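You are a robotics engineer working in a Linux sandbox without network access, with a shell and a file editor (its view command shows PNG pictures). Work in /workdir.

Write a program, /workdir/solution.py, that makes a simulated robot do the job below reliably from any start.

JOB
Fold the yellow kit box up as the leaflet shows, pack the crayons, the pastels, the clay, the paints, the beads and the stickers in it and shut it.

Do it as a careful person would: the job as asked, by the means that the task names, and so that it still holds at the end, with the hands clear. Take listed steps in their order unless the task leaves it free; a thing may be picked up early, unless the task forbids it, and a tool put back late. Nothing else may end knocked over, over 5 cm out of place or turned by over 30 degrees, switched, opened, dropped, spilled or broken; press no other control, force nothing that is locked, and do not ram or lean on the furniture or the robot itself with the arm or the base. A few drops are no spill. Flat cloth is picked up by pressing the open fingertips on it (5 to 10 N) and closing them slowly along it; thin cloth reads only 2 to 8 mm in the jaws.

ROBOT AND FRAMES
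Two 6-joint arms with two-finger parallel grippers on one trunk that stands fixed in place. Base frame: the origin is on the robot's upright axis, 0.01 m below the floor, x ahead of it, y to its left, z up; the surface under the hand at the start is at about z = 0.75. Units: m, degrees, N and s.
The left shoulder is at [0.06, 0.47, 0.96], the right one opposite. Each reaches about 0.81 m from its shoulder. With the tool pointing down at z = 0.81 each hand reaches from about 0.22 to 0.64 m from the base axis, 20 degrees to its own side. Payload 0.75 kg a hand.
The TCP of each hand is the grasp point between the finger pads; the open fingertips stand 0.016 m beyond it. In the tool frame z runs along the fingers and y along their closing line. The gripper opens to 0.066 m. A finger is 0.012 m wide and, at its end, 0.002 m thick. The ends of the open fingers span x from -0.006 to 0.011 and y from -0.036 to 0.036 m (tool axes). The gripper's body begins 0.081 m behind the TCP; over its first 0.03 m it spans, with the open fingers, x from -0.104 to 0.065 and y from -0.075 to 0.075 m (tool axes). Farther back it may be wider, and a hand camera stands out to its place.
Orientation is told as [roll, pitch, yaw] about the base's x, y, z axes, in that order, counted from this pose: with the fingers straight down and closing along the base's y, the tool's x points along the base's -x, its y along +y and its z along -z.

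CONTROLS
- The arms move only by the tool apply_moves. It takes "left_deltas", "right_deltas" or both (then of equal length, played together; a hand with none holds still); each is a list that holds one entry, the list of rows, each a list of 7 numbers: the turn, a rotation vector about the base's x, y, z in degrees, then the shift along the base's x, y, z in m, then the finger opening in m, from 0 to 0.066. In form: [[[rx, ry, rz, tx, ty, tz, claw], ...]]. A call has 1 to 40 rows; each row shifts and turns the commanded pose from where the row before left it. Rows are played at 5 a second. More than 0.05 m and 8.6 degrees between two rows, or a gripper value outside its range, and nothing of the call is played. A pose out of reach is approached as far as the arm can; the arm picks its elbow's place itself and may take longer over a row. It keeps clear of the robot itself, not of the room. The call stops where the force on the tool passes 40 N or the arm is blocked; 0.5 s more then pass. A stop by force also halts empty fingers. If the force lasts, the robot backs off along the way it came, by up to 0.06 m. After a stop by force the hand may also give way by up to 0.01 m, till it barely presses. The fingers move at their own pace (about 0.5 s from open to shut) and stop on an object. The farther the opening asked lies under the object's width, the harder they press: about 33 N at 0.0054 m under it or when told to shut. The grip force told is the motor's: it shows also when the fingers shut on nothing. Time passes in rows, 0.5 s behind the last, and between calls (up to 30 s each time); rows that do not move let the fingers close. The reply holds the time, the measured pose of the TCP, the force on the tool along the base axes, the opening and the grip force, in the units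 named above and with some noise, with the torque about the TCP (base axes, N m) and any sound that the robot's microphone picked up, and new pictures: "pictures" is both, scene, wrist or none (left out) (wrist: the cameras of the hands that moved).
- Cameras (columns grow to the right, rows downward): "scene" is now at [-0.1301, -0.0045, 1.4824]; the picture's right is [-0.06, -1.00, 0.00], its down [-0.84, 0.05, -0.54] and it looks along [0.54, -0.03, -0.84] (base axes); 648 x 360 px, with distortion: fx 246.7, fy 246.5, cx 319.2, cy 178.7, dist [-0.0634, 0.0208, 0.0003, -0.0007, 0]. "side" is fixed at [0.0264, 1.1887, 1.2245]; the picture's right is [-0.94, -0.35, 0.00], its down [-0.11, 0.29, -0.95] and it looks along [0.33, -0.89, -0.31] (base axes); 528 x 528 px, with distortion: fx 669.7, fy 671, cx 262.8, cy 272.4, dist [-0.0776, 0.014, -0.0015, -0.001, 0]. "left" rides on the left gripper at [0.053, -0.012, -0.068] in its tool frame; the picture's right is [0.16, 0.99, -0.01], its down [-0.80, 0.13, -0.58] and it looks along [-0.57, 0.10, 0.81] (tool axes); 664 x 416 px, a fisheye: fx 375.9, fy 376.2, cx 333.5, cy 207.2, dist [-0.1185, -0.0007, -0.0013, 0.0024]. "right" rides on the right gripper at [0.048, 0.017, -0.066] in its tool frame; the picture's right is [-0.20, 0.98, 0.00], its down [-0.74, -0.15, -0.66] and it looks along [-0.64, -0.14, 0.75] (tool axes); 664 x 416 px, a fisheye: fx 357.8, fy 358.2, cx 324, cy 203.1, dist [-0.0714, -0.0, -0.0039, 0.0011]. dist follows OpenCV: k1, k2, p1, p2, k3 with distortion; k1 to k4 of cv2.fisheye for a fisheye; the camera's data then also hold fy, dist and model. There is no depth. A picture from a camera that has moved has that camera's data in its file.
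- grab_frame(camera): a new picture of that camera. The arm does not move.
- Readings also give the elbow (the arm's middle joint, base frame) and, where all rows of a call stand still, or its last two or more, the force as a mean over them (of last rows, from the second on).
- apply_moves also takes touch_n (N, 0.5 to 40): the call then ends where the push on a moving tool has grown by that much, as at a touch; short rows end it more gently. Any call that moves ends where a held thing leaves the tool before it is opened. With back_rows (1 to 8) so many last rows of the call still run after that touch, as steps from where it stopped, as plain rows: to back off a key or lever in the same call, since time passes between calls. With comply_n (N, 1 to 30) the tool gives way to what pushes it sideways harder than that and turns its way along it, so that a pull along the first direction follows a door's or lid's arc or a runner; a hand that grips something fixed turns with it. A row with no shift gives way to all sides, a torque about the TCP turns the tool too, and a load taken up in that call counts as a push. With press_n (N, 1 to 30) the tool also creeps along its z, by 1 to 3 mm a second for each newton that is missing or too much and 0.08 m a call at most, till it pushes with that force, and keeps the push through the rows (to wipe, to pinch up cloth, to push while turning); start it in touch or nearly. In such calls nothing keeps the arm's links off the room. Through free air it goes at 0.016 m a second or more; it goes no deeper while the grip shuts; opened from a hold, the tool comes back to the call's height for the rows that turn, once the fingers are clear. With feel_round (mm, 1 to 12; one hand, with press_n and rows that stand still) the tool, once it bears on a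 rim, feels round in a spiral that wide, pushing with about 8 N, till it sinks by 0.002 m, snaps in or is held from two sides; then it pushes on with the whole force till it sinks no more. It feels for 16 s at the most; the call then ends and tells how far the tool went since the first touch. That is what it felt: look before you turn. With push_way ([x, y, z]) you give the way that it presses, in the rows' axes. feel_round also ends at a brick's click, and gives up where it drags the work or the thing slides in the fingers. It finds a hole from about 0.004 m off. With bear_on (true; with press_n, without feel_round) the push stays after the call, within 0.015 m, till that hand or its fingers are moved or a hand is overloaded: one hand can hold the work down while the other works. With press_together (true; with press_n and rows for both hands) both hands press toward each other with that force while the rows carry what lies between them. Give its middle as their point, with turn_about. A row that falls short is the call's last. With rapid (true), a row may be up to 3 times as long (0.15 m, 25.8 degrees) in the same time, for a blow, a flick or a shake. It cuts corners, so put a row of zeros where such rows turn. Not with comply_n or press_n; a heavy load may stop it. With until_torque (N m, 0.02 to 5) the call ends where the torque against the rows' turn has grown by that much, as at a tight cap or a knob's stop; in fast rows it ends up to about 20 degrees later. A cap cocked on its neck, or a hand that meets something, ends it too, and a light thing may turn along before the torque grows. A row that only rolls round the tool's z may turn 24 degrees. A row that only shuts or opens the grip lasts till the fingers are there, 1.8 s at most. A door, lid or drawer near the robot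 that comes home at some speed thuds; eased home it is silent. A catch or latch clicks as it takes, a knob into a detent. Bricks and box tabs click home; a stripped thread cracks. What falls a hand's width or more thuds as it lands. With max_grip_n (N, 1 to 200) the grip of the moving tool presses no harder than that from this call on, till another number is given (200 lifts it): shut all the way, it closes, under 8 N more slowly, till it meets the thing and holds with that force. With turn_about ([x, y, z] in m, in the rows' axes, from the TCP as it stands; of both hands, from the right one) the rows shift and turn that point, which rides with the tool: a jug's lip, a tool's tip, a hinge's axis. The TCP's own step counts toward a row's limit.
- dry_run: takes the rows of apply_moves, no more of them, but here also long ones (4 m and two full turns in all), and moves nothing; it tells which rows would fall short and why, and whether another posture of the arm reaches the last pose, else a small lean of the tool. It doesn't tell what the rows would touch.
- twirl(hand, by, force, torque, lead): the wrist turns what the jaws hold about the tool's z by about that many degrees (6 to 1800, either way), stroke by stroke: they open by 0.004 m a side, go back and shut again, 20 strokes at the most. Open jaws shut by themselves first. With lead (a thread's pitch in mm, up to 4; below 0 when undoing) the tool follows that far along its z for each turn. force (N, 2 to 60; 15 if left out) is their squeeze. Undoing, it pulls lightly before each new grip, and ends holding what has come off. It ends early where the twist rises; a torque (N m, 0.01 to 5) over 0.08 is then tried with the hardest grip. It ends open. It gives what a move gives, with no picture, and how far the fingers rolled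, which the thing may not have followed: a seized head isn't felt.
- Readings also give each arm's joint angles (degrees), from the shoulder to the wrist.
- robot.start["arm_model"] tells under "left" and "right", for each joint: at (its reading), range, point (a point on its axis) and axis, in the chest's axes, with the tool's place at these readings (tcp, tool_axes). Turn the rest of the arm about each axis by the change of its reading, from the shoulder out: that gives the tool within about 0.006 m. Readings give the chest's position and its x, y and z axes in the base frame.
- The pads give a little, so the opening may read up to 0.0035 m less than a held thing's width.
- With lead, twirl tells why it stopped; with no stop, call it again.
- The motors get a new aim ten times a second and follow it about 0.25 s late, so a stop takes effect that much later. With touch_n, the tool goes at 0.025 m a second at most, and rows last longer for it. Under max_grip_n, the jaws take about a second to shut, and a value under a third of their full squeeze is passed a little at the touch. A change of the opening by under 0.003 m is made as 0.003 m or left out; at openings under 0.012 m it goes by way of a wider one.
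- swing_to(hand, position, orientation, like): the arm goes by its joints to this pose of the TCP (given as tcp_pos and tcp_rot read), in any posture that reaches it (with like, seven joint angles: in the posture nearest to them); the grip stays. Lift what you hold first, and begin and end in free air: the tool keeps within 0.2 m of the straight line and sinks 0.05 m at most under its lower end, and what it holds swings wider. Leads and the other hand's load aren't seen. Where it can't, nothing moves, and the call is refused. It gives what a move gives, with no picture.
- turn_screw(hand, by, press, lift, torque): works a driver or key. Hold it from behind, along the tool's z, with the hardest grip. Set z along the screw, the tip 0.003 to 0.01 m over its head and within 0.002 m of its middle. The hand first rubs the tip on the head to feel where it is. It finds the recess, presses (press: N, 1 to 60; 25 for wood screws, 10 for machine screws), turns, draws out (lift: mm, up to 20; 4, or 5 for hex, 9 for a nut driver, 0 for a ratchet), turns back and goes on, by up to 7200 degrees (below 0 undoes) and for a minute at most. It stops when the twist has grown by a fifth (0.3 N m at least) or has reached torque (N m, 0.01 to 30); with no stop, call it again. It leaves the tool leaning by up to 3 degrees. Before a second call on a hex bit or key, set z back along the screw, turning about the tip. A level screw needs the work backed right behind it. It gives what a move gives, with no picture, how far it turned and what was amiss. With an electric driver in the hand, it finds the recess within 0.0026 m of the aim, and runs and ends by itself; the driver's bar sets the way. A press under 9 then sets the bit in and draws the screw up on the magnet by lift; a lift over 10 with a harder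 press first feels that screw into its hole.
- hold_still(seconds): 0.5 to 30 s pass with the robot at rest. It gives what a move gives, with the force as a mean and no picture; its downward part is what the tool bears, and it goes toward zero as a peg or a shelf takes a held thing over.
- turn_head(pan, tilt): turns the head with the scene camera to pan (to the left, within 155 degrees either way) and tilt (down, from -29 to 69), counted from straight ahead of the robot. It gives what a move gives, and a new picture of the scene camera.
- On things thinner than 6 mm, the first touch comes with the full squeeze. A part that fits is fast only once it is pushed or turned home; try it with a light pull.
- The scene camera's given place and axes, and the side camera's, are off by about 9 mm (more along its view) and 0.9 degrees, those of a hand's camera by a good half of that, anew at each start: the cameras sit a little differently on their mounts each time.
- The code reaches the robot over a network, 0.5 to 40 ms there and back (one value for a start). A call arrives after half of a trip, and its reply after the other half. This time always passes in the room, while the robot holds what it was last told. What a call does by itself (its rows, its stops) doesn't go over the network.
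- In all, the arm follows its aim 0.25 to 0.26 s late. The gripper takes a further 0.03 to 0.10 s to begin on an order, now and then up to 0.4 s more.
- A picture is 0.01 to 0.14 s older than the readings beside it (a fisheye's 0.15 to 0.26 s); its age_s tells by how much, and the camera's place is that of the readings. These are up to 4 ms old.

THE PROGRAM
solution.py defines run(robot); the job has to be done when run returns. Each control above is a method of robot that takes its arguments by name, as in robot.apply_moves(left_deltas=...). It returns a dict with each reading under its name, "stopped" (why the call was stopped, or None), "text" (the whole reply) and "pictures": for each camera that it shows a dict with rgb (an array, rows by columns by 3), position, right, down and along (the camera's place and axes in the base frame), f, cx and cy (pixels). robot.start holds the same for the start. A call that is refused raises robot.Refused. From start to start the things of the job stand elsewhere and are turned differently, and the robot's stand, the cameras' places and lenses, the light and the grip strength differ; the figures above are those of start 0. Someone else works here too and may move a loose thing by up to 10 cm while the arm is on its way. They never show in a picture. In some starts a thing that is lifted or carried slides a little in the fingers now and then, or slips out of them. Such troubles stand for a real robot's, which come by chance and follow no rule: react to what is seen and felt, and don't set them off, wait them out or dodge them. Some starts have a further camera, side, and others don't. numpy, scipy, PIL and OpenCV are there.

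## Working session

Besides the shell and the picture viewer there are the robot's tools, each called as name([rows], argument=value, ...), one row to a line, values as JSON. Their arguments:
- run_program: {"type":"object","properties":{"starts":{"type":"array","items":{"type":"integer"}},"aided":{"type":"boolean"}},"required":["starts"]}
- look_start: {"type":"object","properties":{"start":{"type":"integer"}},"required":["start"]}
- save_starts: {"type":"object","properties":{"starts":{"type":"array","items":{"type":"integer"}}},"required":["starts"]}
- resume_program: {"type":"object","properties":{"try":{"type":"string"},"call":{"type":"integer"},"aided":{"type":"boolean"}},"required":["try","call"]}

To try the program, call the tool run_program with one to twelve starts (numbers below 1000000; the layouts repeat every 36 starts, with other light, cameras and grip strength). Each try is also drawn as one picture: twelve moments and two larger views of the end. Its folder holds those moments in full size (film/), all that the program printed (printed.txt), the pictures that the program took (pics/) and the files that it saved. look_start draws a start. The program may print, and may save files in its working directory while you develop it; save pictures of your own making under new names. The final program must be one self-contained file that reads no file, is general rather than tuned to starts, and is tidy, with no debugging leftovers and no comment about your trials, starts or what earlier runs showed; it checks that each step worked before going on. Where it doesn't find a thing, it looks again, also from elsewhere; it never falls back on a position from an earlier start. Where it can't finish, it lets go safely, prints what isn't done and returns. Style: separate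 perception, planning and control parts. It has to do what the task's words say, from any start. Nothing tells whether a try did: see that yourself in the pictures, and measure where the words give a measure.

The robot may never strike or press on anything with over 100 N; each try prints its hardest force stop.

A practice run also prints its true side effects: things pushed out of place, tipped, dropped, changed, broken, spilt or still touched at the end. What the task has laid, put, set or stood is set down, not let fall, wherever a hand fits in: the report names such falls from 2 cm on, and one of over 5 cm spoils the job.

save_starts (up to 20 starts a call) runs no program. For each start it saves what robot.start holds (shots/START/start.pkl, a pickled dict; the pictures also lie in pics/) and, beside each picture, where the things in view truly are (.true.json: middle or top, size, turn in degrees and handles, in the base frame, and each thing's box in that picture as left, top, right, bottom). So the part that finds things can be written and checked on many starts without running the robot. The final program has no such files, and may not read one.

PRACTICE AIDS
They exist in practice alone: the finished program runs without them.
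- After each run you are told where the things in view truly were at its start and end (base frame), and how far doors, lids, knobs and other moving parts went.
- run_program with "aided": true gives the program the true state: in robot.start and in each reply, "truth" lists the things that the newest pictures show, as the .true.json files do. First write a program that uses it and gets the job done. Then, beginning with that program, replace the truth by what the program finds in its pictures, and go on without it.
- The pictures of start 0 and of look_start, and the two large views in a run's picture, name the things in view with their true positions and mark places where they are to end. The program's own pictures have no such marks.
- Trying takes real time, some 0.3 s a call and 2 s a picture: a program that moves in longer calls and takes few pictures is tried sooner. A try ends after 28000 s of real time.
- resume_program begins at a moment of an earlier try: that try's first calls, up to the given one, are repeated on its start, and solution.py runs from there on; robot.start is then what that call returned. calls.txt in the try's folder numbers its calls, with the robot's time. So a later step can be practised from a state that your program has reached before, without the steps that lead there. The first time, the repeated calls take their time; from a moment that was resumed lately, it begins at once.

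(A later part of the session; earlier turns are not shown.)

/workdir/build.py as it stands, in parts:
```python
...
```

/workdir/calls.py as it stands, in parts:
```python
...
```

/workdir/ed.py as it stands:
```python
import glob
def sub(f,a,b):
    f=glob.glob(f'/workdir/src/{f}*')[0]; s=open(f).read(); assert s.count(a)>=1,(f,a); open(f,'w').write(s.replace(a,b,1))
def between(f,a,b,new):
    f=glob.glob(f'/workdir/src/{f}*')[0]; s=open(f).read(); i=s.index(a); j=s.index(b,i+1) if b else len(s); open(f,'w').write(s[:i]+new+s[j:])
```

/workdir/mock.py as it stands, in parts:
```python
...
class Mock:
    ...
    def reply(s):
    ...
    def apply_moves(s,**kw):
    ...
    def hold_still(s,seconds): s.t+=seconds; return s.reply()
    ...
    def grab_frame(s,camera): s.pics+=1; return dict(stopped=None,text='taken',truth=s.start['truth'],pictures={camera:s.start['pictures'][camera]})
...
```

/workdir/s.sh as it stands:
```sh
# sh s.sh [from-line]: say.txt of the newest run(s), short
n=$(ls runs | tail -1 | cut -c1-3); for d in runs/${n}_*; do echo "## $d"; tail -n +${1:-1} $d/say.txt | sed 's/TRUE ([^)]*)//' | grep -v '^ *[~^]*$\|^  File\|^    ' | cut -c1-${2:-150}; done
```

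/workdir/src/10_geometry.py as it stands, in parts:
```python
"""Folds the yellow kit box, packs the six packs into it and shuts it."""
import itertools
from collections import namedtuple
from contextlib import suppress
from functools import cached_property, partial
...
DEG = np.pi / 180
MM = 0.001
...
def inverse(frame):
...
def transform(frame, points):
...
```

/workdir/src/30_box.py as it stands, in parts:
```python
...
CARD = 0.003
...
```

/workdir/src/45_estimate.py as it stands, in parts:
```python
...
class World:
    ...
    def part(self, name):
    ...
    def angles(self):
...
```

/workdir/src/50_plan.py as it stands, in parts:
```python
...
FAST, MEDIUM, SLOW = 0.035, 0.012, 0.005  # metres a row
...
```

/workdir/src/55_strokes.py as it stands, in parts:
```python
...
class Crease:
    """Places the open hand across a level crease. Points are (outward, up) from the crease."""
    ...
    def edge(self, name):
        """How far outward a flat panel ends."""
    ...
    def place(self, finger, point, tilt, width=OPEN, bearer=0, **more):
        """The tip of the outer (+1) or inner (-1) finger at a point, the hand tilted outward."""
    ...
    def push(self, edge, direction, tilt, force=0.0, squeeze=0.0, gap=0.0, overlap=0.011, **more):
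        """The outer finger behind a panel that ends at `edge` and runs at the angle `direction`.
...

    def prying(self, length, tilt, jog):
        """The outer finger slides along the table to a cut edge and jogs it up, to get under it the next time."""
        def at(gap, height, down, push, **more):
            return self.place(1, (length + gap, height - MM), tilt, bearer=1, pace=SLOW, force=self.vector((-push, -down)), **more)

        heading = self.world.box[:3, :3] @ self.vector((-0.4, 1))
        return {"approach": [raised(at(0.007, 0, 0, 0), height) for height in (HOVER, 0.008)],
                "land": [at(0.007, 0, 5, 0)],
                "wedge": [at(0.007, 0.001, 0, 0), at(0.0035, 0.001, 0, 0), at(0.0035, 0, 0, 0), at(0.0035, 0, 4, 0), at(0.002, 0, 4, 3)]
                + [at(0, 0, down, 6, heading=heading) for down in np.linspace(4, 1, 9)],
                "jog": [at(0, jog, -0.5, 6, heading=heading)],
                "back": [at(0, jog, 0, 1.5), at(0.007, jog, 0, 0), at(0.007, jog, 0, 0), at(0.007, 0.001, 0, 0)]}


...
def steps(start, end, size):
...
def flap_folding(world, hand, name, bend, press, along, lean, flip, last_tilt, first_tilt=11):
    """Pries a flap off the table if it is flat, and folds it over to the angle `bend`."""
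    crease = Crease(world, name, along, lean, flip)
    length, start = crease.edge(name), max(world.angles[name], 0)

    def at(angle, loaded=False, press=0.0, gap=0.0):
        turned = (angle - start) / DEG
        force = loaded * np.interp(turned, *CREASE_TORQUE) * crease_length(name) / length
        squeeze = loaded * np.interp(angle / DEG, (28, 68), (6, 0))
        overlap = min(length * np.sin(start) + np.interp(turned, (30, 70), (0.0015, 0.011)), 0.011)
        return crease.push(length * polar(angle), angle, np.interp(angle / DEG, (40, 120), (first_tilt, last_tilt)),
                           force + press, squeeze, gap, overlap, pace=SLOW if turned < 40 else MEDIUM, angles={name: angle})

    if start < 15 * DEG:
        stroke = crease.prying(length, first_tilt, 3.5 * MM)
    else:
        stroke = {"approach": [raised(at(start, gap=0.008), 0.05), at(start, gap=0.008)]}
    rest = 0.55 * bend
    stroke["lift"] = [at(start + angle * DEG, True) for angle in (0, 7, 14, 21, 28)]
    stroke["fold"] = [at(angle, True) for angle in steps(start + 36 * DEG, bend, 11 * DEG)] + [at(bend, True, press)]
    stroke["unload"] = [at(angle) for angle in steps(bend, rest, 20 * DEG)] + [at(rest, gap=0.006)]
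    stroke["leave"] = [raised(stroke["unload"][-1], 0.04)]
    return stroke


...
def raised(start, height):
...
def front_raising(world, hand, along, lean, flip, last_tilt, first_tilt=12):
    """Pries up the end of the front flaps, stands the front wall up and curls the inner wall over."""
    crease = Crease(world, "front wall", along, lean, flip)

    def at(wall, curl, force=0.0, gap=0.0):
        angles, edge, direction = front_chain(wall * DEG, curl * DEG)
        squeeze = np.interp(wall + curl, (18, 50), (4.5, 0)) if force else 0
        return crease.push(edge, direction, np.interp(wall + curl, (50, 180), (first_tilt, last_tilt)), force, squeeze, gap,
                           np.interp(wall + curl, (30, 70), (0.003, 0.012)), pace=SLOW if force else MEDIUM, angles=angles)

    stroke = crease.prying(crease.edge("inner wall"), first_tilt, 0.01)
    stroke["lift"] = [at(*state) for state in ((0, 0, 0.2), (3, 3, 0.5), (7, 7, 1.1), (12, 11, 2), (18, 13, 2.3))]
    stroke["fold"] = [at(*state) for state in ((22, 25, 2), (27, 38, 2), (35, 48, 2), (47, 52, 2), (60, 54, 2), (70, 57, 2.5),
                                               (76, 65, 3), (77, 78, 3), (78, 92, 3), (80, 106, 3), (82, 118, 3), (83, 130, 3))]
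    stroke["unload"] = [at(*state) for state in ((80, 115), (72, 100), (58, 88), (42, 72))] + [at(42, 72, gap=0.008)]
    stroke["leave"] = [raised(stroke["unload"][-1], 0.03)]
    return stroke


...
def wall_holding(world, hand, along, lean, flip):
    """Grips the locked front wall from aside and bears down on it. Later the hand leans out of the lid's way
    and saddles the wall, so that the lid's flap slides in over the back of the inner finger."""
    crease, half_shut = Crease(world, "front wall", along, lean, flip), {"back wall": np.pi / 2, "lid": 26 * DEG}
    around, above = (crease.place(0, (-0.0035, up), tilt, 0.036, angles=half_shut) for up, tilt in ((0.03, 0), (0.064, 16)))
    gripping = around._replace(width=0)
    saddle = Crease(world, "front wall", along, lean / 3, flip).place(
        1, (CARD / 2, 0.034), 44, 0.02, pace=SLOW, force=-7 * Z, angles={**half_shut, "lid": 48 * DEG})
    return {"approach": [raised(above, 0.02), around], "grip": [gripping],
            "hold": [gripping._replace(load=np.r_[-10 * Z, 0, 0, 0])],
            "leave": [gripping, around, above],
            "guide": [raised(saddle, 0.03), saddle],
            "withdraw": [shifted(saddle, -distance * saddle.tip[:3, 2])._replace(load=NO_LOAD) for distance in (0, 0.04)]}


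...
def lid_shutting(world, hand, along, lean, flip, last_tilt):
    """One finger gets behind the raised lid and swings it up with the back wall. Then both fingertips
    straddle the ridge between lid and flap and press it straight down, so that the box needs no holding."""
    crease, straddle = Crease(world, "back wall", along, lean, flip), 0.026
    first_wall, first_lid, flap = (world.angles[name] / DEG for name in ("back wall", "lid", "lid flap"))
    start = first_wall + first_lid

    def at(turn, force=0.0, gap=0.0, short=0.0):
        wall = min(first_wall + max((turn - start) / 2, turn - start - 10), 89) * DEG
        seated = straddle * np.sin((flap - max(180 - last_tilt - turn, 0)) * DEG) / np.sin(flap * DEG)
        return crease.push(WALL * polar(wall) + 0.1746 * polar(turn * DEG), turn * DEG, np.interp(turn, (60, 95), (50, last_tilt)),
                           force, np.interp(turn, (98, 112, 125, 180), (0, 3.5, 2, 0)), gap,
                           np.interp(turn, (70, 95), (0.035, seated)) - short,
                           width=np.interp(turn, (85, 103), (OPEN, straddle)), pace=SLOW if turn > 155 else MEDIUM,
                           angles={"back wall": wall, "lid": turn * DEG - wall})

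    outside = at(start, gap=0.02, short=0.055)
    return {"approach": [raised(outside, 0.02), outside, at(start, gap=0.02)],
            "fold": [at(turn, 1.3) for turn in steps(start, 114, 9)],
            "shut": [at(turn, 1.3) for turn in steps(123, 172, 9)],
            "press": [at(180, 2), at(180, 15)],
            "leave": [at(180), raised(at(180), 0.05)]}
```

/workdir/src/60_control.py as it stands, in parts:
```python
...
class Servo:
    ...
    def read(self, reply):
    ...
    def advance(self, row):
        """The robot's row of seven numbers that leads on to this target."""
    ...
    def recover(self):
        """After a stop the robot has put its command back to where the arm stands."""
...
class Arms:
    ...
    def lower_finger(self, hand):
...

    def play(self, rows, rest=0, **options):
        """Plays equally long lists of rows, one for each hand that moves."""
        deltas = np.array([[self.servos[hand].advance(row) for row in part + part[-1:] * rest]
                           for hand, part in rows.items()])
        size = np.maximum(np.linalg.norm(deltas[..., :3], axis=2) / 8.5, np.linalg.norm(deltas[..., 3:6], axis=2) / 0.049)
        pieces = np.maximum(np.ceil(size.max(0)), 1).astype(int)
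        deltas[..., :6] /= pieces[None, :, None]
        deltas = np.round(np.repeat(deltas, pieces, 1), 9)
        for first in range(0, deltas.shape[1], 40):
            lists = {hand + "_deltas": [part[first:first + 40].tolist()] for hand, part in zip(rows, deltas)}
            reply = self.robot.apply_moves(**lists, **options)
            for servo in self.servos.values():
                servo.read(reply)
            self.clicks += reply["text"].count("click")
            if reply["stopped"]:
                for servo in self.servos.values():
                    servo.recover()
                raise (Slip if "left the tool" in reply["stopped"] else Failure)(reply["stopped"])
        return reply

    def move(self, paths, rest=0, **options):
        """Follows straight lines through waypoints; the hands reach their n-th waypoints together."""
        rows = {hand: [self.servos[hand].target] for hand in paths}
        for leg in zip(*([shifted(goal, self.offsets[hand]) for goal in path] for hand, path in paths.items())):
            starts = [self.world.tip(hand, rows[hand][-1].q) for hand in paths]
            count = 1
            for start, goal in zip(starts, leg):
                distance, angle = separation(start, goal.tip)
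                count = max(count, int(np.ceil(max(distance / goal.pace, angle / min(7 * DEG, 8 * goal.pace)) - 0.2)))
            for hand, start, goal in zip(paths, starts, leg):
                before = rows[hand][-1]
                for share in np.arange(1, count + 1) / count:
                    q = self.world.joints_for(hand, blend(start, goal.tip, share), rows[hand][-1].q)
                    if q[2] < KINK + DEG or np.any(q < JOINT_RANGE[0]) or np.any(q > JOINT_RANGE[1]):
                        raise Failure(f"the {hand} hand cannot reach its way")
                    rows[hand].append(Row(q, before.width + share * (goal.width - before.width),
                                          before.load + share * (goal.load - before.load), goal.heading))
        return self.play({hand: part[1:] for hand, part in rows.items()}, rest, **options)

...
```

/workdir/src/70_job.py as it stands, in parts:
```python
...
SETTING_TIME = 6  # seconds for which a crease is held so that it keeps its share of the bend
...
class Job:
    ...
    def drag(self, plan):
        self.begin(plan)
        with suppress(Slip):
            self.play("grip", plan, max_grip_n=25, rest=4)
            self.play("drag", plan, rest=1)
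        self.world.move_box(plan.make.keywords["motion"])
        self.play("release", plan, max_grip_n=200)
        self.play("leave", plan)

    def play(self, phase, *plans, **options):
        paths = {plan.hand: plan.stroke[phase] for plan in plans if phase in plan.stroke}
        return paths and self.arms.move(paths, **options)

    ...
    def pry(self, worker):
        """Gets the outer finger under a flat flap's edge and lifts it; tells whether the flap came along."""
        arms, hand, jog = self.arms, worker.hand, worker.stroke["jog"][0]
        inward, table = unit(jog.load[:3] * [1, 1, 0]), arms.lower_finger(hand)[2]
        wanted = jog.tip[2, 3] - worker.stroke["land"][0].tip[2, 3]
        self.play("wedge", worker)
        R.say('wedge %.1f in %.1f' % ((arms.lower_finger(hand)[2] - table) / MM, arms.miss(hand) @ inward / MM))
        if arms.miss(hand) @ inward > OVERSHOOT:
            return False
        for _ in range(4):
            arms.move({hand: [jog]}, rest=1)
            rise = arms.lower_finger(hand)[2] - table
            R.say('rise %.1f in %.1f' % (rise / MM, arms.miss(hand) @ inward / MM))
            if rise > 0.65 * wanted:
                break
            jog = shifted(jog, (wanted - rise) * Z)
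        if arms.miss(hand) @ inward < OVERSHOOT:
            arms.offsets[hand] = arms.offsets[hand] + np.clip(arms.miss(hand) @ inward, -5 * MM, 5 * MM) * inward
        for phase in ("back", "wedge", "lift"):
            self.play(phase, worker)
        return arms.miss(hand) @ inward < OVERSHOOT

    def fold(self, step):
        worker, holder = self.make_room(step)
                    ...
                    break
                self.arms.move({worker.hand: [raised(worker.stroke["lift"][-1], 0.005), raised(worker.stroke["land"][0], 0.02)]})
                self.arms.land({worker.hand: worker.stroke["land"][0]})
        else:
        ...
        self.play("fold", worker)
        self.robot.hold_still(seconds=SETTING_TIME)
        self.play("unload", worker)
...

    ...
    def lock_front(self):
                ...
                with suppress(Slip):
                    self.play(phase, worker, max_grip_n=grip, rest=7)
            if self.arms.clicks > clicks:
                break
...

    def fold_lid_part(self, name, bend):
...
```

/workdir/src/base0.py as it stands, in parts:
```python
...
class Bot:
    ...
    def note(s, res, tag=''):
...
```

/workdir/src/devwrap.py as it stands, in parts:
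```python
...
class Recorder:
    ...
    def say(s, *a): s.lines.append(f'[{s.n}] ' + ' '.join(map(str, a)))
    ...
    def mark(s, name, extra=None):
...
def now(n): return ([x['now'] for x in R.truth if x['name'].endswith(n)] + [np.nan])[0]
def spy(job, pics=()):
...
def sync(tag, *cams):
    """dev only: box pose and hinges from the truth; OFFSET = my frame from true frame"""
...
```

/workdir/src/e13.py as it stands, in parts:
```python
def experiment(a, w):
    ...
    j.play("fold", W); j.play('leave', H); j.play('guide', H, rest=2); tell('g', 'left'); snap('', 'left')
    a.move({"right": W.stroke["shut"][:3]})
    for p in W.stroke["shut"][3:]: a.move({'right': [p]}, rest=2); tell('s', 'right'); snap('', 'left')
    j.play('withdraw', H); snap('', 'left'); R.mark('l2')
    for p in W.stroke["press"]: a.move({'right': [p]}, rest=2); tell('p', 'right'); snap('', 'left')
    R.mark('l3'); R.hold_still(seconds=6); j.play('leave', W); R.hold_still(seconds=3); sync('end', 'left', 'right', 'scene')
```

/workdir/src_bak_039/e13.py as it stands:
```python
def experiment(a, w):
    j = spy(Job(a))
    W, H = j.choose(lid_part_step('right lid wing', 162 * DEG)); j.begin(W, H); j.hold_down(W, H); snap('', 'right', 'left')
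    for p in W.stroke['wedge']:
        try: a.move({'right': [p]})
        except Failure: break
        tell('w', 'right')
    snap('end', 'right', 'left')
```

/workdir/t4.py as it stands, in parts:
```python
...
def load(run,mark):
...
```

View /workdir/v/m.png

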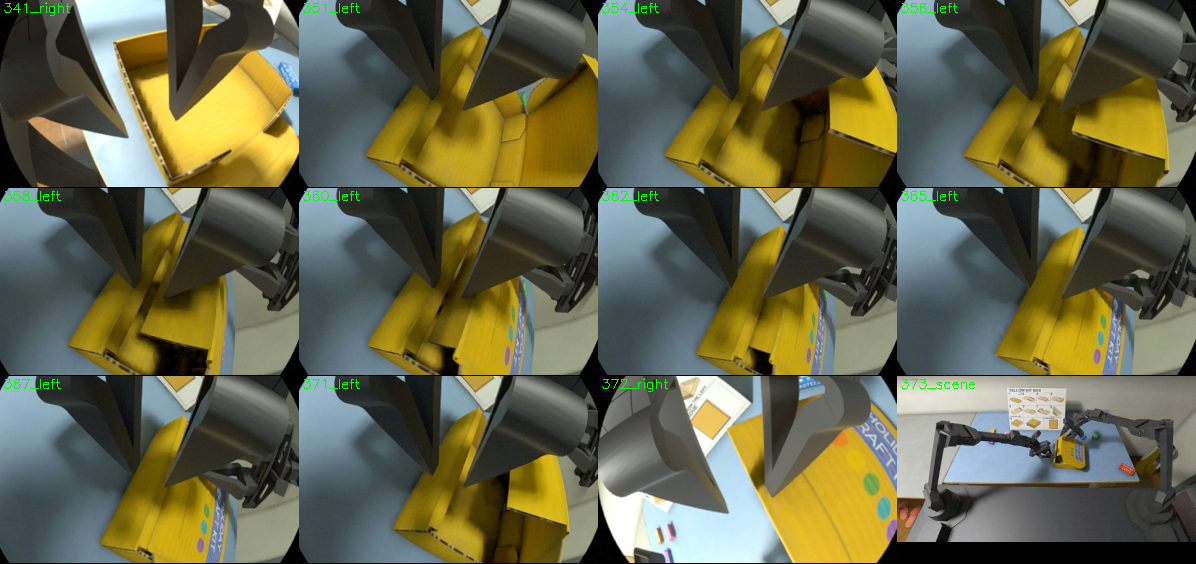

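```bash
cd /workdir && python3 calls.py 050 246 254 right; cat > src/e14.py <<'E'
def experiment(a, w):
    j = spy(Job(a), ())
    play = j.play
    def stepped(phase, W, *m, **kw):
        if phase in ('lift', 'fold') and 'wedge' in W.stroke:
            for k, p in enumerate(W.stroke[phase]):
                a.move({W.hand: [p]})
                if k < 5:
                    R.grab_frame(camera='right'); B = inverse(w.box)
                    R.say(phase, '%.0f' % (p.angles['right lid wing'] / DEG), now('right lid wing'), now('box lid'), transform(B, a.lower_finger('right')) / MM, B[:3, :3] @ a.servos['right'].push(), np.round(B[:3, :3] @ R.last['right_wrist_force']))
        else:
            play(phase, W, *m, **kw)
            if phase in ('back', 'wedge'): R.grab_frame(camera='right'); R.say(phase, now('right lid wing'))
    j.play = stepped
    j.fold_lid_part('right lid wing', 160 * DEG); sync('w2', 'right'); R.mark('w2'); R.say(a.servos['right'].q / DEG)
E
python3 build.py e14.py 049_start9 w1 && python3 mock.py 9
```

```text
246 r t 482.8 f+ [ 80.4 255.8  14.2] f- [145.3 256.7   1.7] miss [ 1.6  3.2 -0.1] w 66.1 g 0
247 r t 486.1 f+ [ 68.8 253.8  15.2] f- [133.6 253.5   2.2] miss [-3.   0.6  0.8] w 66.1 g 0
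248 r t 487.1 f+ [ 68.7 253.9  15.6] f- [133.6 253.5   2.8] miss [-3.1  0.7 -2.2] w 66.1 g 0
249 r t 488.0 f+ [ 68.4 253.8  15.8] f- [133.3 253.5   3. ] miss [-3.4  0.7 -4.4] w 66.1 g 0
250 r t 488.9 f+ [ 68.7 254.   18.3] f- [133.5 253.6   5.5] miss [-3.1  0.8 -4. ] w 66.1 g 0
251 r t 490.4 f+ [ 74.9 252.4  16.5] f- [139.7 252.3   3.5] miss [-0.8 -0.6  1.1] w 66.1 g 0
252 r t 493.8 f+ [ 68.3 252.9  15.1] f- [133.1 252.7   2.2] miss [-0.4 -0.2  0.7] w 66.1 g 0
253 r t 495.3 f+ [ 64.4 254.8  28.4] f- [129.3 254.3  15.8] miss [ 0.8  1.5 -5. ] w 66.1 g 0
254 r t 498.7 f+ [ -5.3 260.   33.6] f- [ 56.9 260.   11.2] miss [-1.   7.  -4.4] w 66.1 g 0
resume 049_start9 call 230
ok time 78 calls 48 pics 12
```

resume_program(try="049_start9", call=230, aided=true)

```text
start 9: the program ran to its end; ended at 517 s after 58 calls; force stops 0; side effects: none; picture: runs/051_start9/film.png
truly, at the start (base frame, m): yellow kit box middle [0.421, 0.06, 0.745], turned -173.0 degrees; crayons middle [0.346, -0.393, 0.752], turned -129.0 degrees; yellow kit box inside top [0.421, 0.058, 0.746], turned -173.0 degrees; pastels middle [0.629, -0.228, 0.753], turned -126.0 degrees; clay middle [0.633, -0.349, 0.754], turned -35.0 degrees; paints middle [0.657, 0.436, 0.753], turned -178.0 degrees; beads middle [0.622, 0.316, 0.754], turned -177.0 degrees; stickers middle [0.562, 0.41, 0.751], turned 159.0 degrees; yellow kit box right front ear middle [0.286, 0.161, 0.745], turned to -0.0 degrees (shut 90.0, open 0.0); yellow kit box front wall middle [0.407, 0.176, 0.745], turned to -0.0 degrees (shut 90.0, open 0.0); yellow kit box wall top middle [0.403, 0.204, 0.745], turned to -0.0 degrees (shut 90.0, open 0.0); yellow kit box right side middle [0.3, 0.045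, 0.745], turned to 0.0 degrees (shut 90.0, open 0.0); yellow kit box inner wall middle [0.4, 0.232, 0.745], turned to 0.0 degrees (shut 90.0, open 0.0); yellow kit box left front ear middle [0.527, 0.191, 0.745], turned to -0.0 degrees (shut 90.0, open 0.0); yellow kit box right back ear middle [0.315, -0.071, 0.745], turned to 0.0 degrees (shut 90.0, open 0.0); yellow kit box left side middle [0.542, 0.075, 0.745], turned to 0.0 degrees (shut 90.0, open 0.0)
truly, at the end (base frame, m): yellow kit box middle [0.373, 0.133, 0.745], turned -171.0 degrees; crayons middle [0.339, -0.492, 0.752], turned -128.0 degrees; yellow kit box inside top [0.373, 0.132, 0.747], turned -171.0 degrees; pastels middle [0.629, -0.228, 0.753], turned -126.0 degrees; clay middle [0.633, -0.349, 0.754], turned -35.0 degrees; paints middle [0.657, 0.436, 0.753], turned -178.0 degrees; beads middle [0.622, 0.316, 0.754], turned -177.0 degrees; stickers middle [0.562, 0.41, 0.751], turned 159.0 degrees; yellow kit box right lid wing middle [0.319, -0.109, 0.764], turned to 94.8 degrees (shut 90.0, open 0.0); yellow kit box back wall middle [0.391, 0.018, 0.745], turned to -0.0 degrees (shut 90.0, open 0.0); yellow kit box lid middle [0.408, -0.092, 0.745], turned to 0.0 degrees (shut 90.0, open 0.0); yellow kit box left back ear middle [0.455, 0.054, 0.771], turned to 85.0 degrees (shut 90.0, open 0.0); yellow kit box right back ear middle [0.318, 0.035, 0.771], turned to 89.4 degrees (shut 90.0, open 0.0); yellow kit box lid flap middle [0.421, -0.177, 0.766], turned to 90.9 degrees (shut 90.0, open 0.0); yellow kit box left lid wing middle [0.497, -0.082, 0.764], turned to 98.3 degrees (shut 90.0, open 0.0); yellow kit box left side middle [0.469, 0.148, 0.77], turned to 88.7 degrees (shut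 90.0, open 0.0)
truly, parts that move: yellow kit box right front ear turns from 90 (shut) to 0 (open) degrees: -0 at the start, -0 to 89.6 on the way, 89.6 at the end; yellow kit box front wall turns from 90 (shut) to 0 (open) degrees: -0 at the start, -0 to 89.5 on the way, 89.5 at the end; yellow kit box wall top turns from 90 (shut) to 0 (open) degrees: -0 at the start, -0 to 79.2 on the way, 79.2 at the end; yellow kit box right side turns from 90 (shut) to 0 (open) degrees: 0 at the start, 0 to 88.7 on the way, 88.7 at the end; yellow kit box inner wall turns from 90 (shut) to 0 (open) degrees: 0 at the start, 0 to 99.8 on the way, 99.8 at the end; yellow kit box left front ear turns from 90 (shut) to 0 (open) degrees: -0 at the start, -0 to 89.6 on the way, 89.6 at the end; yellow kit box right back ear turns from 90 (shut) to 0 (open) degrees: 0 at the start, 0 to 89.5 on the way, 89.4 at the end; yellow kit box left side turns from 90 (shut) to 0 (open) degrees: 0 at the start, 0 to 88.7 on the way, 88.7 at the end
```

```bash
cd /workdir && sh s.sh 1 130 | grep -v 'drag'
```

```text
## runs/051_start9
[230] plan l 0.05 ['right side', 0, 0, -1]
[239] plan r 0.24 ['right lid wing', 0.025, 10, -1, 20] l 0.38 [0.0, 0.17, 28, -25, 180]
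[247] wedge 0.1
[247] wedge 0.4 in 0.7
[248] rise 0.5 in 0.8
[249] rise 2.1 in 1.1
[250] rise 3.2 in 0.9
[252] back 1.1
[254] wedge 1.0
[256] lift 0 1.0 0.1 [135.8 251.8   2.1] [-5.8  0.6  0.3] [15.  5.  0.]
[258] lift 7 1.5 0.1 [135.9 251.9   2.5] [-4.1  2.5  8. ] [11.  1. -8.]
[260] lift 14 5.5 0.1 [135.4 252.1   5. ] [-3.   4.4 14.9] [13.  0. -9.]
[262] lift 21 11.9 0.1 [135.  251.7   9.6] [-3.1  5.  15.3] [ 12.   0. -11.]
[264] lift 28 16.3 0.1 [134.  252.2  13. ] [-1.5  7.  18.3] [ 12.  -1. -12.]
[266] fold 36 22.0 0.1 [132.8 252.2  17.1] [-2.3  5.5 15.4] [ 14.   1. -10.]
[268] fold 47 28.5 0.1 [129.7 252.7  21.2] [-3.2  3.8 11.9] [14.  3. -7.]
[270] fold 57 31.2 0.1 [128.3 252.9  22.9] [-3.9  3.  11.1] [15.  6. -5.]
[272] fold 67 33.9 0.1 [124.6 253.2  24.6] [-5.2  1.7  8.9] [24. 13.  6.]
[274] fold 77 68.4 0.1 [104.5 248.3  31.7] [-0.9  3.5  7.2] [10.  2.  2.]
[288] w2  lbe=85.0 lf=90.9 llw=98.3 rbe=89.4 rlw=94.8
[288] == mark w2 t 517.1
[288] [ 51.7  17.7 113.3  -6.2  30.7 135.8]
```

```bash
cd /workdir && python3 - <<'E'
from ed import *
sub('70','''        for phase in ("back", "wedge", "lift"):
            self.play(phase, worker)
''','''        for phase in ("back", "wedge", "lift", "retreat", "wedge", "lift"):
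            self.play(phase, worker)
''')
sub('70','''                self.arms.move({worker.hand: [raised(worker.stroke["lift"][-1], 0.005), raised(worker.stroke["land"][0], 0.02)]})
''','''                self.play("retreat", worker)
''')
sub('55','''    def prying(self, length, tilt, jog):
        """The outer finger slides along the table to a cut edge and jogs it up, to get under it the next time."""''',
'''    def prying(self, length, tilt, jog, lift):
        """The outer finger slides along the table to a cut edge and jogs it up, to get farther under it each time."""''')
sub('55','''at(0.007, jog, 0, 0), at(0.007, 0.001, 0, 0)]}''','''at(0.007, jog, 0, 0), at(0.007, 0.001, 0, 0)],
                "retreat": [at(0.009, lift, 0, 0), at(0.009, lift, 0, 0), at(0.009, 0.002, 0, 0)]}''')
sub('55','crease.prying(length, first_tilt, 3.5 * MM)','crease.prying(length, first_tilt, 3.5 * MM, 0.024)')
sub('55','crease.prying(crease.edge("inner wall"), first_tilt, 0.01)','crease.prying(crease.edge("inner wall"), first_tilt, 0.01, 0.036)')
sub('55','for angle in (0, 7, 14, 21, 28)]','for angle in (0, 7, 14, 21, 28, 35)]')
sub('55','steps(start + 36 * DEG, bend','steps(start + 44 * DEG, bend')
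sub('55','''    saddle = Crease(world, "front wall", along, lean / 3, flip).place(
        1, (CARD / 2, 0.034), 44, 0.02, pace=SLOW, force=-7 * Z, angles={**half_shut, "lid": 48 * DEG})
''','''    wide, saddle = (Crease(world, "front wall", along, lean / 3, flip).place(
        1, (outward, 0.034), 44, width, pace=SLOW, force=-down * Z, angles={**half_shut, "lid": 48 * DEG})
        for outward, width, down in ((0.011, 0.04, 0), (CARD / 2, 0.02, 5)))
''')
sub('55','[raised(saddle, 0.03), saddle]','[raised(wide, 0.03), wide, saddle]')
sub('55','at(180, 15)]','at(180, 12)]')
E
python3 - <<'E'
s=open('src/e13.py').read().split('\n')
s[3:6]=["    if name == 'w2':"]
s='\n'.join(s).replace('R.hold_still(seconds=6)','R.hold_still(seconds=1)').replace('''    a.move({"right": W.stroke["shut"][:3]})
    for p in W.stroke["shut"][3:]''','''    a.move({"right": W.stroke["shut"][:5]})
    for p in W.stroke["shut"][5:]''')
open('src/e13.py','w').write(s)
E
python3 build.py e13.py 051_start9 w2 && python3 mock.py 9
```

```text
resume 051_start9 call 288
ok time 106 calls 54 pics 15
```

resume_program(try="051_start9", call=288, aided=true)

```text
start 9: the program ran to its end; ended at 609 s after 40 calls; force stops 0; side effects: kit box front is still touched; kit box roll is still touched; kit box inner is still touched; kit box lid is still touched; kit box flap is still touched; picture: runs/052_start9/film.png
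truly, at the start (base frame, m): yellow kit box middle [0.421, 0.06, 0.745], turned -173.0 degrees; crayons middle [0.346, -0.393, 0.752], turned -129.0 degrees; yellow kit box inside top [0.421, 0.058, 0.746], turned -173.0 degrees; pastels middle [0.629, -0.228, 0.753], turned -126.0 degrees; clay middle [0.633, -0.349, 0.754], turned -35.0 degrees; paints middle [0.657, 0.436, 0.753], turned -178.0 degrees; beads middle [0.622, 0.316, 0.754], turned -177.0 degrees; stickers middle [0.562, 0.41, 0.751], turned 159.0 degrees; yellow kit box right front ear middle [0.286, 0.161, 0.745], turned to -0.0 degrees (shut 90.0, open 0.0); yellow kit box front wall middle [0.407, 0.176, 0.745], turned to -0.0 degrees (shut 90.0, open 0.0); yellow kit box wall top middle [0.403, 0.204, 0.745], turned to -0.0 degrees (shut 90.0, open 0.0); yellow kit box right side middle [0.3, 0.045, 0.745], turned to 0.0 degrees (shut 90.0, open 0.0); yellow kit box inner wall middle [0.4, 0.232, 0.745], turned to 0.0 degrees (shut 90.0, open 0.0); yellow kit box left front ear middle [0.527, 0.191, 0.745], turned to -0.0 degrees (shut 90.0, open 0.0); yellow kit box right back ear middle [0.315, -0.071, 0.745], turned to 0.0 degrees (shut 90.0, open 0.0); yellow kit box left side middle [0.542, 0.075, 0.745], turned to 0.0 degrees (shut 90.0, open 0.0)
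truly, at the end (base frame, m): yellow kit box middle [0.447, -0.097, 0.745], turned 170.0 degrees; crayons middle [0.339, -0.492, 0.752], turned -128.0 degrees; yellow kit box inside top [0.447, -0.099, 0.746], turned 170.0 degrees; pastels middle [0.629, -0.228, 0.753], turned -126.0 degrees; clay middle [0.633, -0.349, 0.754], turned -35.0 degrees; paints middle [0.657, 0.436, 0.753], turned -178.0 degrees; beads middle [0.622, 0.316, 0.754], turned -177.0 degrees; stickers middle [0.562, 0.41, 0.751], turned 159.0 degrees; yellow kit box lid flap middle [0.446, -0.108, 0.938], turned to 118.4 degrees (shut 90.0, open 0.0); yellow kit box wall top middle [0.463, -0.01, 0.796], turned to 78.8 degrees (shut 90.0, open 0.0); yellow kit box front wall middle [0.463, -0.007, 0.77], turned to 89.6 degrees (shut 90.0, open 0.0); yellow kit box inner wall middle [0.462, -0.014, 0.772], turned to 100.3 degrees (shut 90.0, open 0.0); yellow kit box lid middle [0.437, -0.154, 0.875], turned to 22.2 degrees (shut 90.0, open 0.0); yellow kit box left lid wing middle [0.529, -0.15, 0.871], turned to 98.2 degrees (shut 90.0, open 0.0); yellow kit box right side middle [0.352, -0.08, 0.77], turned to 88.9 degrees (shut 90.0, open 0.0); yellow kit box left front ear middle [0.53, -0.022, 0.771], turned to 89.6 degrees (shut 90.0, open 0.0)
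truly, parts that move: yellow kit box right front ear turns from 90 (shut) to 0 (open) degrees: -0 at the start, -0 to 89.6 on the way, 89.6 at the end; yellow kit box front wall turns from 90 (shut) to 0 (open) degrees: -0 at the start, -0 to 89.9 on the way, 89.6 at the end; yellow kit box wall top turns from 90 (shut) to 0 (open) degrees: -0 at the start, -0 to 79.7 on the way, 78.8 at the end; yellow kit box right side turns from 90 (shut) to 0 (open) degrees: 0 at the start, 0 to 88.9 on the way, 88.9 at the end; yellow kit box inner wall turns from 90 (shut) to 0 (open) degrees: 0 at the start, 0 to 101.3 on the way, 100.3 at the end; yellow kit box left front ear turns from 90 (shut) to 0 (open) degrees: -0 at the start, -0 to 89.6 on the way, 89.6 at the end; yellow kit box right back ear turns from 90 (shut) to 0 (open) degrees: 0 at the start, 0 to 89.5 on the way, 89.3 at the end; yellow kit box left side turns from 90 (shut) to 0 (open) degrees: 0 at the start, 0 to 88.8 on the way, 88.8 at the end
```

```bash
cd /workdir && sh s.sh 1 130 | grep -v 'rise\|drag'
```

```text
## runs/052_start9
[288] plan l 0.15 ['right side', -0.05, 0, -1]
[297] plan r 0.07 ['right lid wing', 0, 25, -1] l 0.82 [0.03, 30, 1]
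[312] l1  l=-1.6 rlw=94.8
[312] == mark l1 t 563.0
[312] plan r 0.05 ['right side', 0.05, 0, 1]
[320] plan r 0.14 [-0.02, -10, -1, 36] l 0.69 [0.05, 30, 1]
[328]    ! ['stopped in row 15 (left hand): the held thing left the tool; the commanded pose is now the measured one']
[328] py", line 1826, in experiment
<run_path>.Slip: stopped in row 15 (left hand): the held thing left the tool; the commanded pose is now the measured one
```

```bash
cd /workdir && python3 - <<'E'
from ed import *
sub('10','import itertools\n','import itertools\nimport re\n')
between('60','    def play(self, rows','    def move(self, paths','''    def note(self, reply):
        """Takes in the readings of a reply; raises if the robot stopped."""
        self.clicks += reply["text"].count("click")
        for servo in self.servos.values():
            servo.read(reply)
            if reply["stopped"]:
                servo.recover()
        if reply["stopped"]:
            raise (Slip if "left the tool" in reply["stopped"] else Failure)(reply["stopped"])
        return reply

    def wait(self, seconds):
        self.note(self.robot.hold_still(seconds=seconds))

    def play(self, rows, rest=0, carrying=False, **options):
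        """Plays equally long lists of rows, one for each hand that moves. A slip ends them only if `carrying`."""
        rows = {hand: part + part[-1:] * rest for hand, part in rows.items()}
        deltas = np.array([[self.servos[hand].advance(row) for row in part] for hand, part in rows.items()])
        size = np.maximum(np.linalg.norm(deltas[..., :3], axis=2) / 8.5, np.linalg.norm(deltas[..., 3:6], axis=2) / 0.049)
        pieces = np.maximum(np.ceil(size.max(0)), 1).astype(int)
        deltas[..., :6] /= pieces[None, :, None]
        deltas = np.round(np.repeat(deltas, pieces, 1), 9)
        both = {hand: rows.get(hand, [servo.target] * len(pieces)) for hand, servo in self.servos.items()}
        for first in range(0, deltas.shape[1], 40):
            lists = {hand + "_deltas": [part[first:first + 40].tolist()] for hand, part in zip(rows, deltas)}
            try:
                self.note(self.robot.apply_moves(**lists, **options))
            except Slip as stop:
                if carrying:
                    raise
                played = first + int(re.findall(r"row (\\d+)", f"{stop} row 40")[0])
                done = min(np.searchsorted(np.cumsum(pieces), played), len(pieces) - 1)
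                return self.play({hand: part[done:] for hand, part in both.items()}, carrying=len(pieces) == 1, **options)

''')
sub('60','''        return self.play({hand: part[1:] for hand, part in rows.items()}, rest, **options)''','''        self.play({hand: part[1:] for hand, part in rows.items()}, rest, **options)''')
sub('70','''        return paths and self.arms.move(paths, **options)''','''        if paths:
            self.arms.move(paths, **options)''')
sub('70','''                with suppress(Slip):
                    self.play(phase, worker, max_grip_n=grip, rest=7)''','''                self.play(phase, worker, max_grip_n=grip, rest=7)''')
sub('70','''        with suppress(Slip):
            self.play("grip", plan, max_grip_n=25, rest=4)
            self.play("drag", plan, rest=1)''','''        self.play("grip", plan, max_grip_n=25, rest=4)
        self.play("drag", plan, rest=1)''')
sub('70','self.robot.hold_still(seconds=SETTING_TIME)','self.arms.wait(SETTING_TIME)')
E
python3 build.py e13.py 052_start9 l1 && python3 mock.py 9
```

```text
resume 052_start9 call 312
ok time 59 calls 30 pics 11
```

resume_program(try="052_start9", call=312, aided=true)

```text
start 9: the program ran to its end; ended at 631 s after 38 calls; force stops 0; side effects: kit box lid is still touched; picture: runs/053_start9/film.png
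truly, at the start (base frame, m): yellow kit box middle [0.421, 0.06, 0.745], turned -173.0 degrees; crayons middle [0.346, -0.393, 0.752], turned -129.0 degrees; yellow kit box inside top [0.421, 0.058, 0.746], turned -173.0 degrees; pastels middle [0.629, -0.228, 0.753], turned -126.0 degrees; clay middle [0.633, -0.349, 0.754], turned -35.0 degrees; paints middle [0.657, 0.436, 0.753], turned -178.0 degrees; beads middle [0.622, 0.316, 0.754], turned -177.0 degrees; stickers middle [0.562, 0.41, 0.751], turned 159.0 degrees; yellow kit box right front ear middle [0.286, 0.161, 0.745], turned to -0.0 degrees (shut 90.0, open 0.0); yellow kit box front wall middle [0.407, 0.176, 0.745], turned to -0.0 degrees (shut 90.0, open 0.0); yellow kit box wall top middle [0.403, 0.204, 0.745], turned to -0.0 degrees (shut 90.0, open 0.0); yellow kit box right side middle [0.3, 0.045, 0.745], turned to 0.0 degrees (shut 90.0, open 0.0); yellow kit box inner wall middle [0.4, 0.232, 0.745], turned to 0.0 degrees (shut 90.0, open 0.0); yellow kit box left front ear middle [0.527, 0.191, 0.745], turned to -0.0 degrees (shut 90.0, open 0.0); yellow kit box right back ear middle [0.315, -0.071, 0.745], turned to 0.0 degrees (shut 90.0, open 0.0); yellow kit box left side middle [0.542, 0.075, 0.745], turned to 0.0 degrees (shut 90.0, open 0.0)
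truly, at the end (base frame, m): yellow kit box middle [0.455, -0.091, 0.745], turned 175.0 degrees; crayons middle [0.339, -0.492, 0.752], turned -128.0 degrees; yellow kit box inside top [0.454, -0.093, 0.746], turned 175.0 degrees; pastels middle [0.629, -0.228, 0.753], turned -126.0 degrees; clay middle [0.633, -0.349, 0.754], turned -35.0 degrees; paints middle [0.657, 0.436, 0.753], turned -178.0 degrees; beads middle [0.622, 0.316, 0.754], turned -177.0 degrees; stickers middle [0.562, 0.41, 0.751], turned 159.0 degrees; yellow kit box lid flap middle [0.461, -0.016, 0.828], turned to 91.1 degrees (shut 90.0, open 0.0); yellow kit box right front ear middle [0.395, 0.003, 0.77], turned to 89.6 degrees (shut 90.0, open 0.0); yellow kit box wall top middle [0.462, -0.003, 0.795], turned to 85.4 degrees (shut 90.0, open 0.0); yellow kit box lid middle [0.454, -0.104, 0.821], turned to 76.4 degrees (shut 90.0, open 0.0); yellow kit box front wall middle [0.462, 0.001, 0.77], turned to 89.4 degrees (shut 90.0, open 0.0); yellow kit box inner wall middle [0.462, -0.006, 0.771], turned to 93.7 degrees (shut 90.0, open 0.0); yellow kit box left lid wing middle [0.543, -0.102, 0.804], turned to 98.1 degrees (shut 90.0, open 0.0); yellow kit box left side middle [0.551, -0.099, 0.77], turned to 89.4 degrees (shut 90.0, open 0.0)
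truly, parts that move: yellow kit box right front ear turns from 90 (shut) to 0 (open) degrees: -0 at the start, -0 to 89.6 on the way, 89.6 at the end; yellow kit box front wall turns from 90 (shut) to 0 (open) degrees: -0 at the start, -0 to 90 on the way, 89.4 at the end; yellow kit box wall top turns from 90 (shut) to 0 (open) degrees: -0 at the start, -0 to 85.4 on the way, 85.4 at the end; yellow kit box right side turns from 90 (shut) to 0 (open) degrees: 0 at the start, 0 to 88.8 on the way, 88.8 at the end; yellow kit box inner wall turns from 90 (shut) to 0 (open) degrees: 0 at the start, 0 to 101.4 on the way, 93.7 at the end; yellow kit box left front ear turns from 90 (shut) to 0 (open) degrees: -0 at the start, -0 to 89.6 on the way, 89.6 at the end; yellow kit box right back ear turns from 90 (shut) to 0 (open) degrees: 0 at the start, 0 to 89.4 on the way, 89.3 at the end; yellow kit box left side turns from 90 (shut) to 0 (open) degrees: 0 at the start, 0 to 89.4 on the way, 89.4 at the end
```

```bash
cd /workdir && sh s.sh 1 130 | grep -v 'rise\|drag'
```

```text
## runs/053_start9
[312] plan r 0.05 ['right side', 0.05, 0, 1]
[320] plan r 0.13 [-0.02, -10, -1, 36] l 0.69 [0.05, 30, 1]
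[331]    ! ['stopped in row 15 (left hand): the held thing left the tool; the commanded pose is now the measured one']
[332] g l at [ 50.8 -87.4  39.1] miss [ 0.8 -1.6 -4. ] push [-0.1  0.2 -2.6] F [-3  1 10] w 19
[333]   l=22.3 lf=119.9 llw=98.2
[335] s r at [-22.4 -58.6 100.5] miss [-2.4  1.8 -2.1] push [ 0.3  0.  -0.4] F [-1  1  5] w 26
[336]   l=75.8 lf=102.8 llw=98.2 rlw=94.7
[337] s r at [-23.4 -61.3  80.6] miss [-3.4  3.8 -1.4] push [ 0.1 -0.8 -1.2] F [7 9 7] w 26
[338]   l=84.6 lf=109.6 llw=98.2
[340]   l=84.2 lf=94.0 llw=98.1
[340] == mark l2 t 621.6
[341] p r at [-20.2 -65.   59.1] miss [-0.2  1.7 -2.2] push [-0.  -0.3 -1.3] F [1 3 8] w 25
[342]   l=91.7 lf=91.2 llw=98.1
[343] p r at [-20.7 -64.5  58.3] miss [-0.7  2.3 -3. ] push [  0.3   0.  -10.3] F [ 6  5 17] w 24
[344]   l=91.7 lf=91.1 llw=98.1
[344] == mark l3 t 624.5
[350] end  l=76.4 lf=91.1 llw=98.1
```

```bash
cd /workdir && python3 - <<'E'
import pickle,glob,numpy as np
for r,ns in (('048',(312,314)),('053',(342,344,348)),('050',(315,))):
  L=pickle.load(open(glob.glob(f'runs/{r}*/log.pkl')[0],'rb'))['log']
  for e in L:
    if e['n'] in ns:
        print(r,e['n'],[(t['name'][15:],t['now'],t['pivot'],t['centre'][2]) for t in e['truth'] if t['name'][15:] in('lid','lid flap')],[t['centre'] for t in e['truth'] if t['name']=='yellow kit box'])
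print([t for t in e['truth'] if t['name'][15:] in('lid flap','inside')])
E
ls runs/053_start9; tail -5 runs/053_start9/printed.txt; python3 - <<'E'
import cv2,glob
im=cv2.imread('/workdir/start0/pics/000_side.png'); print(im.shape)
E
ls v | head -40 | tr '\n' ' '
```

```text
048 312 [('lid flap', 101.7, [0.377, 0.098, 0.788], 0.768), ('lid', 91.8, [0.385, -0.075, 0.795], 0.792)] [[0.38, 0.016, 0.745]]
048 314 [('lid flap', 101.5, [0.377, 0.097, 0.787], 0.767), ('lid', 92.3, [0.385, -0.075, 0.795], 0.791)] [[0.38, 0.016, 0.745]]
053 342 [('lid', 91.7, [0.447, -0.183, 0.795], 0.792), ('lid flap', 91.2, [0.461, -0.011, 0.788], 0.768)] [[0.454, -0.092, 0.745]]
053 344 [('lid', 91.7, [0.447, -0.183, 0.795], 0.792), ('lid flap', 91.1, [0.462, -0.011, 0.788], 0.768)] [[0.455, -0.092, 0.745]]
053 348 [('lid flap', 91.1, [0.46, -0.022, 0.848], 0.828), ('lid', 76.4, [0.447, -0.186, 0.795], 0.821)] [[0.455, -0.091, 0.745]]
050 315 [('lid flap', 90.9, [0.436, -0.059, 0.795], 0.774), ('lid', 89.4, [0.419, -0.232, 0.795], 0.795)] [[0.428, -0.141, 0.745]]
[{'name': 'yellow kit box inside', 'top': [0.438, -0.132, 0.747], 'size': [0.166, 0.146], 'yaw': 174.0}, {'name': 'yellow kit box lid flap', 'centre': [0.445, -0.066, 0.858], 'handles': [[0.445, -0.06, 0.846]], 'moves': 'turns', 'axis': [-0.99, 0.1, 0.0], 'pivot': [0.444, -0.075, 0.877], 'now': 91.2, 'shut_open': [90.0, 0.0]}]
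calls.txt
film
film.png
log.pkl
pics
printed.txt
say.txt
solution.py
(528, 528, 3)
a.png end0.pkl end1.pkl end10.pkl end11.pkl end12.pkl end13.pkl end14.pkl end15.pkl end16.pkl end17.pkl end18.pkl end19.pkl end2.pkl end20.pkl end21.pkl end22.pkl end23.pkl end24.pkl end25.pkl end26.pkl end27.pkl end28.pkl end29.pkl end3.pkl end30.pkl end31.pkl end32.pkl end33.pkl end34.pkl end35.pkl end4.pkl end5.pkl end6.pkl end7.pkl end8.pkl end9.pkl fmap_lw.txt fmap_rw.txt lay0.pkl 
```

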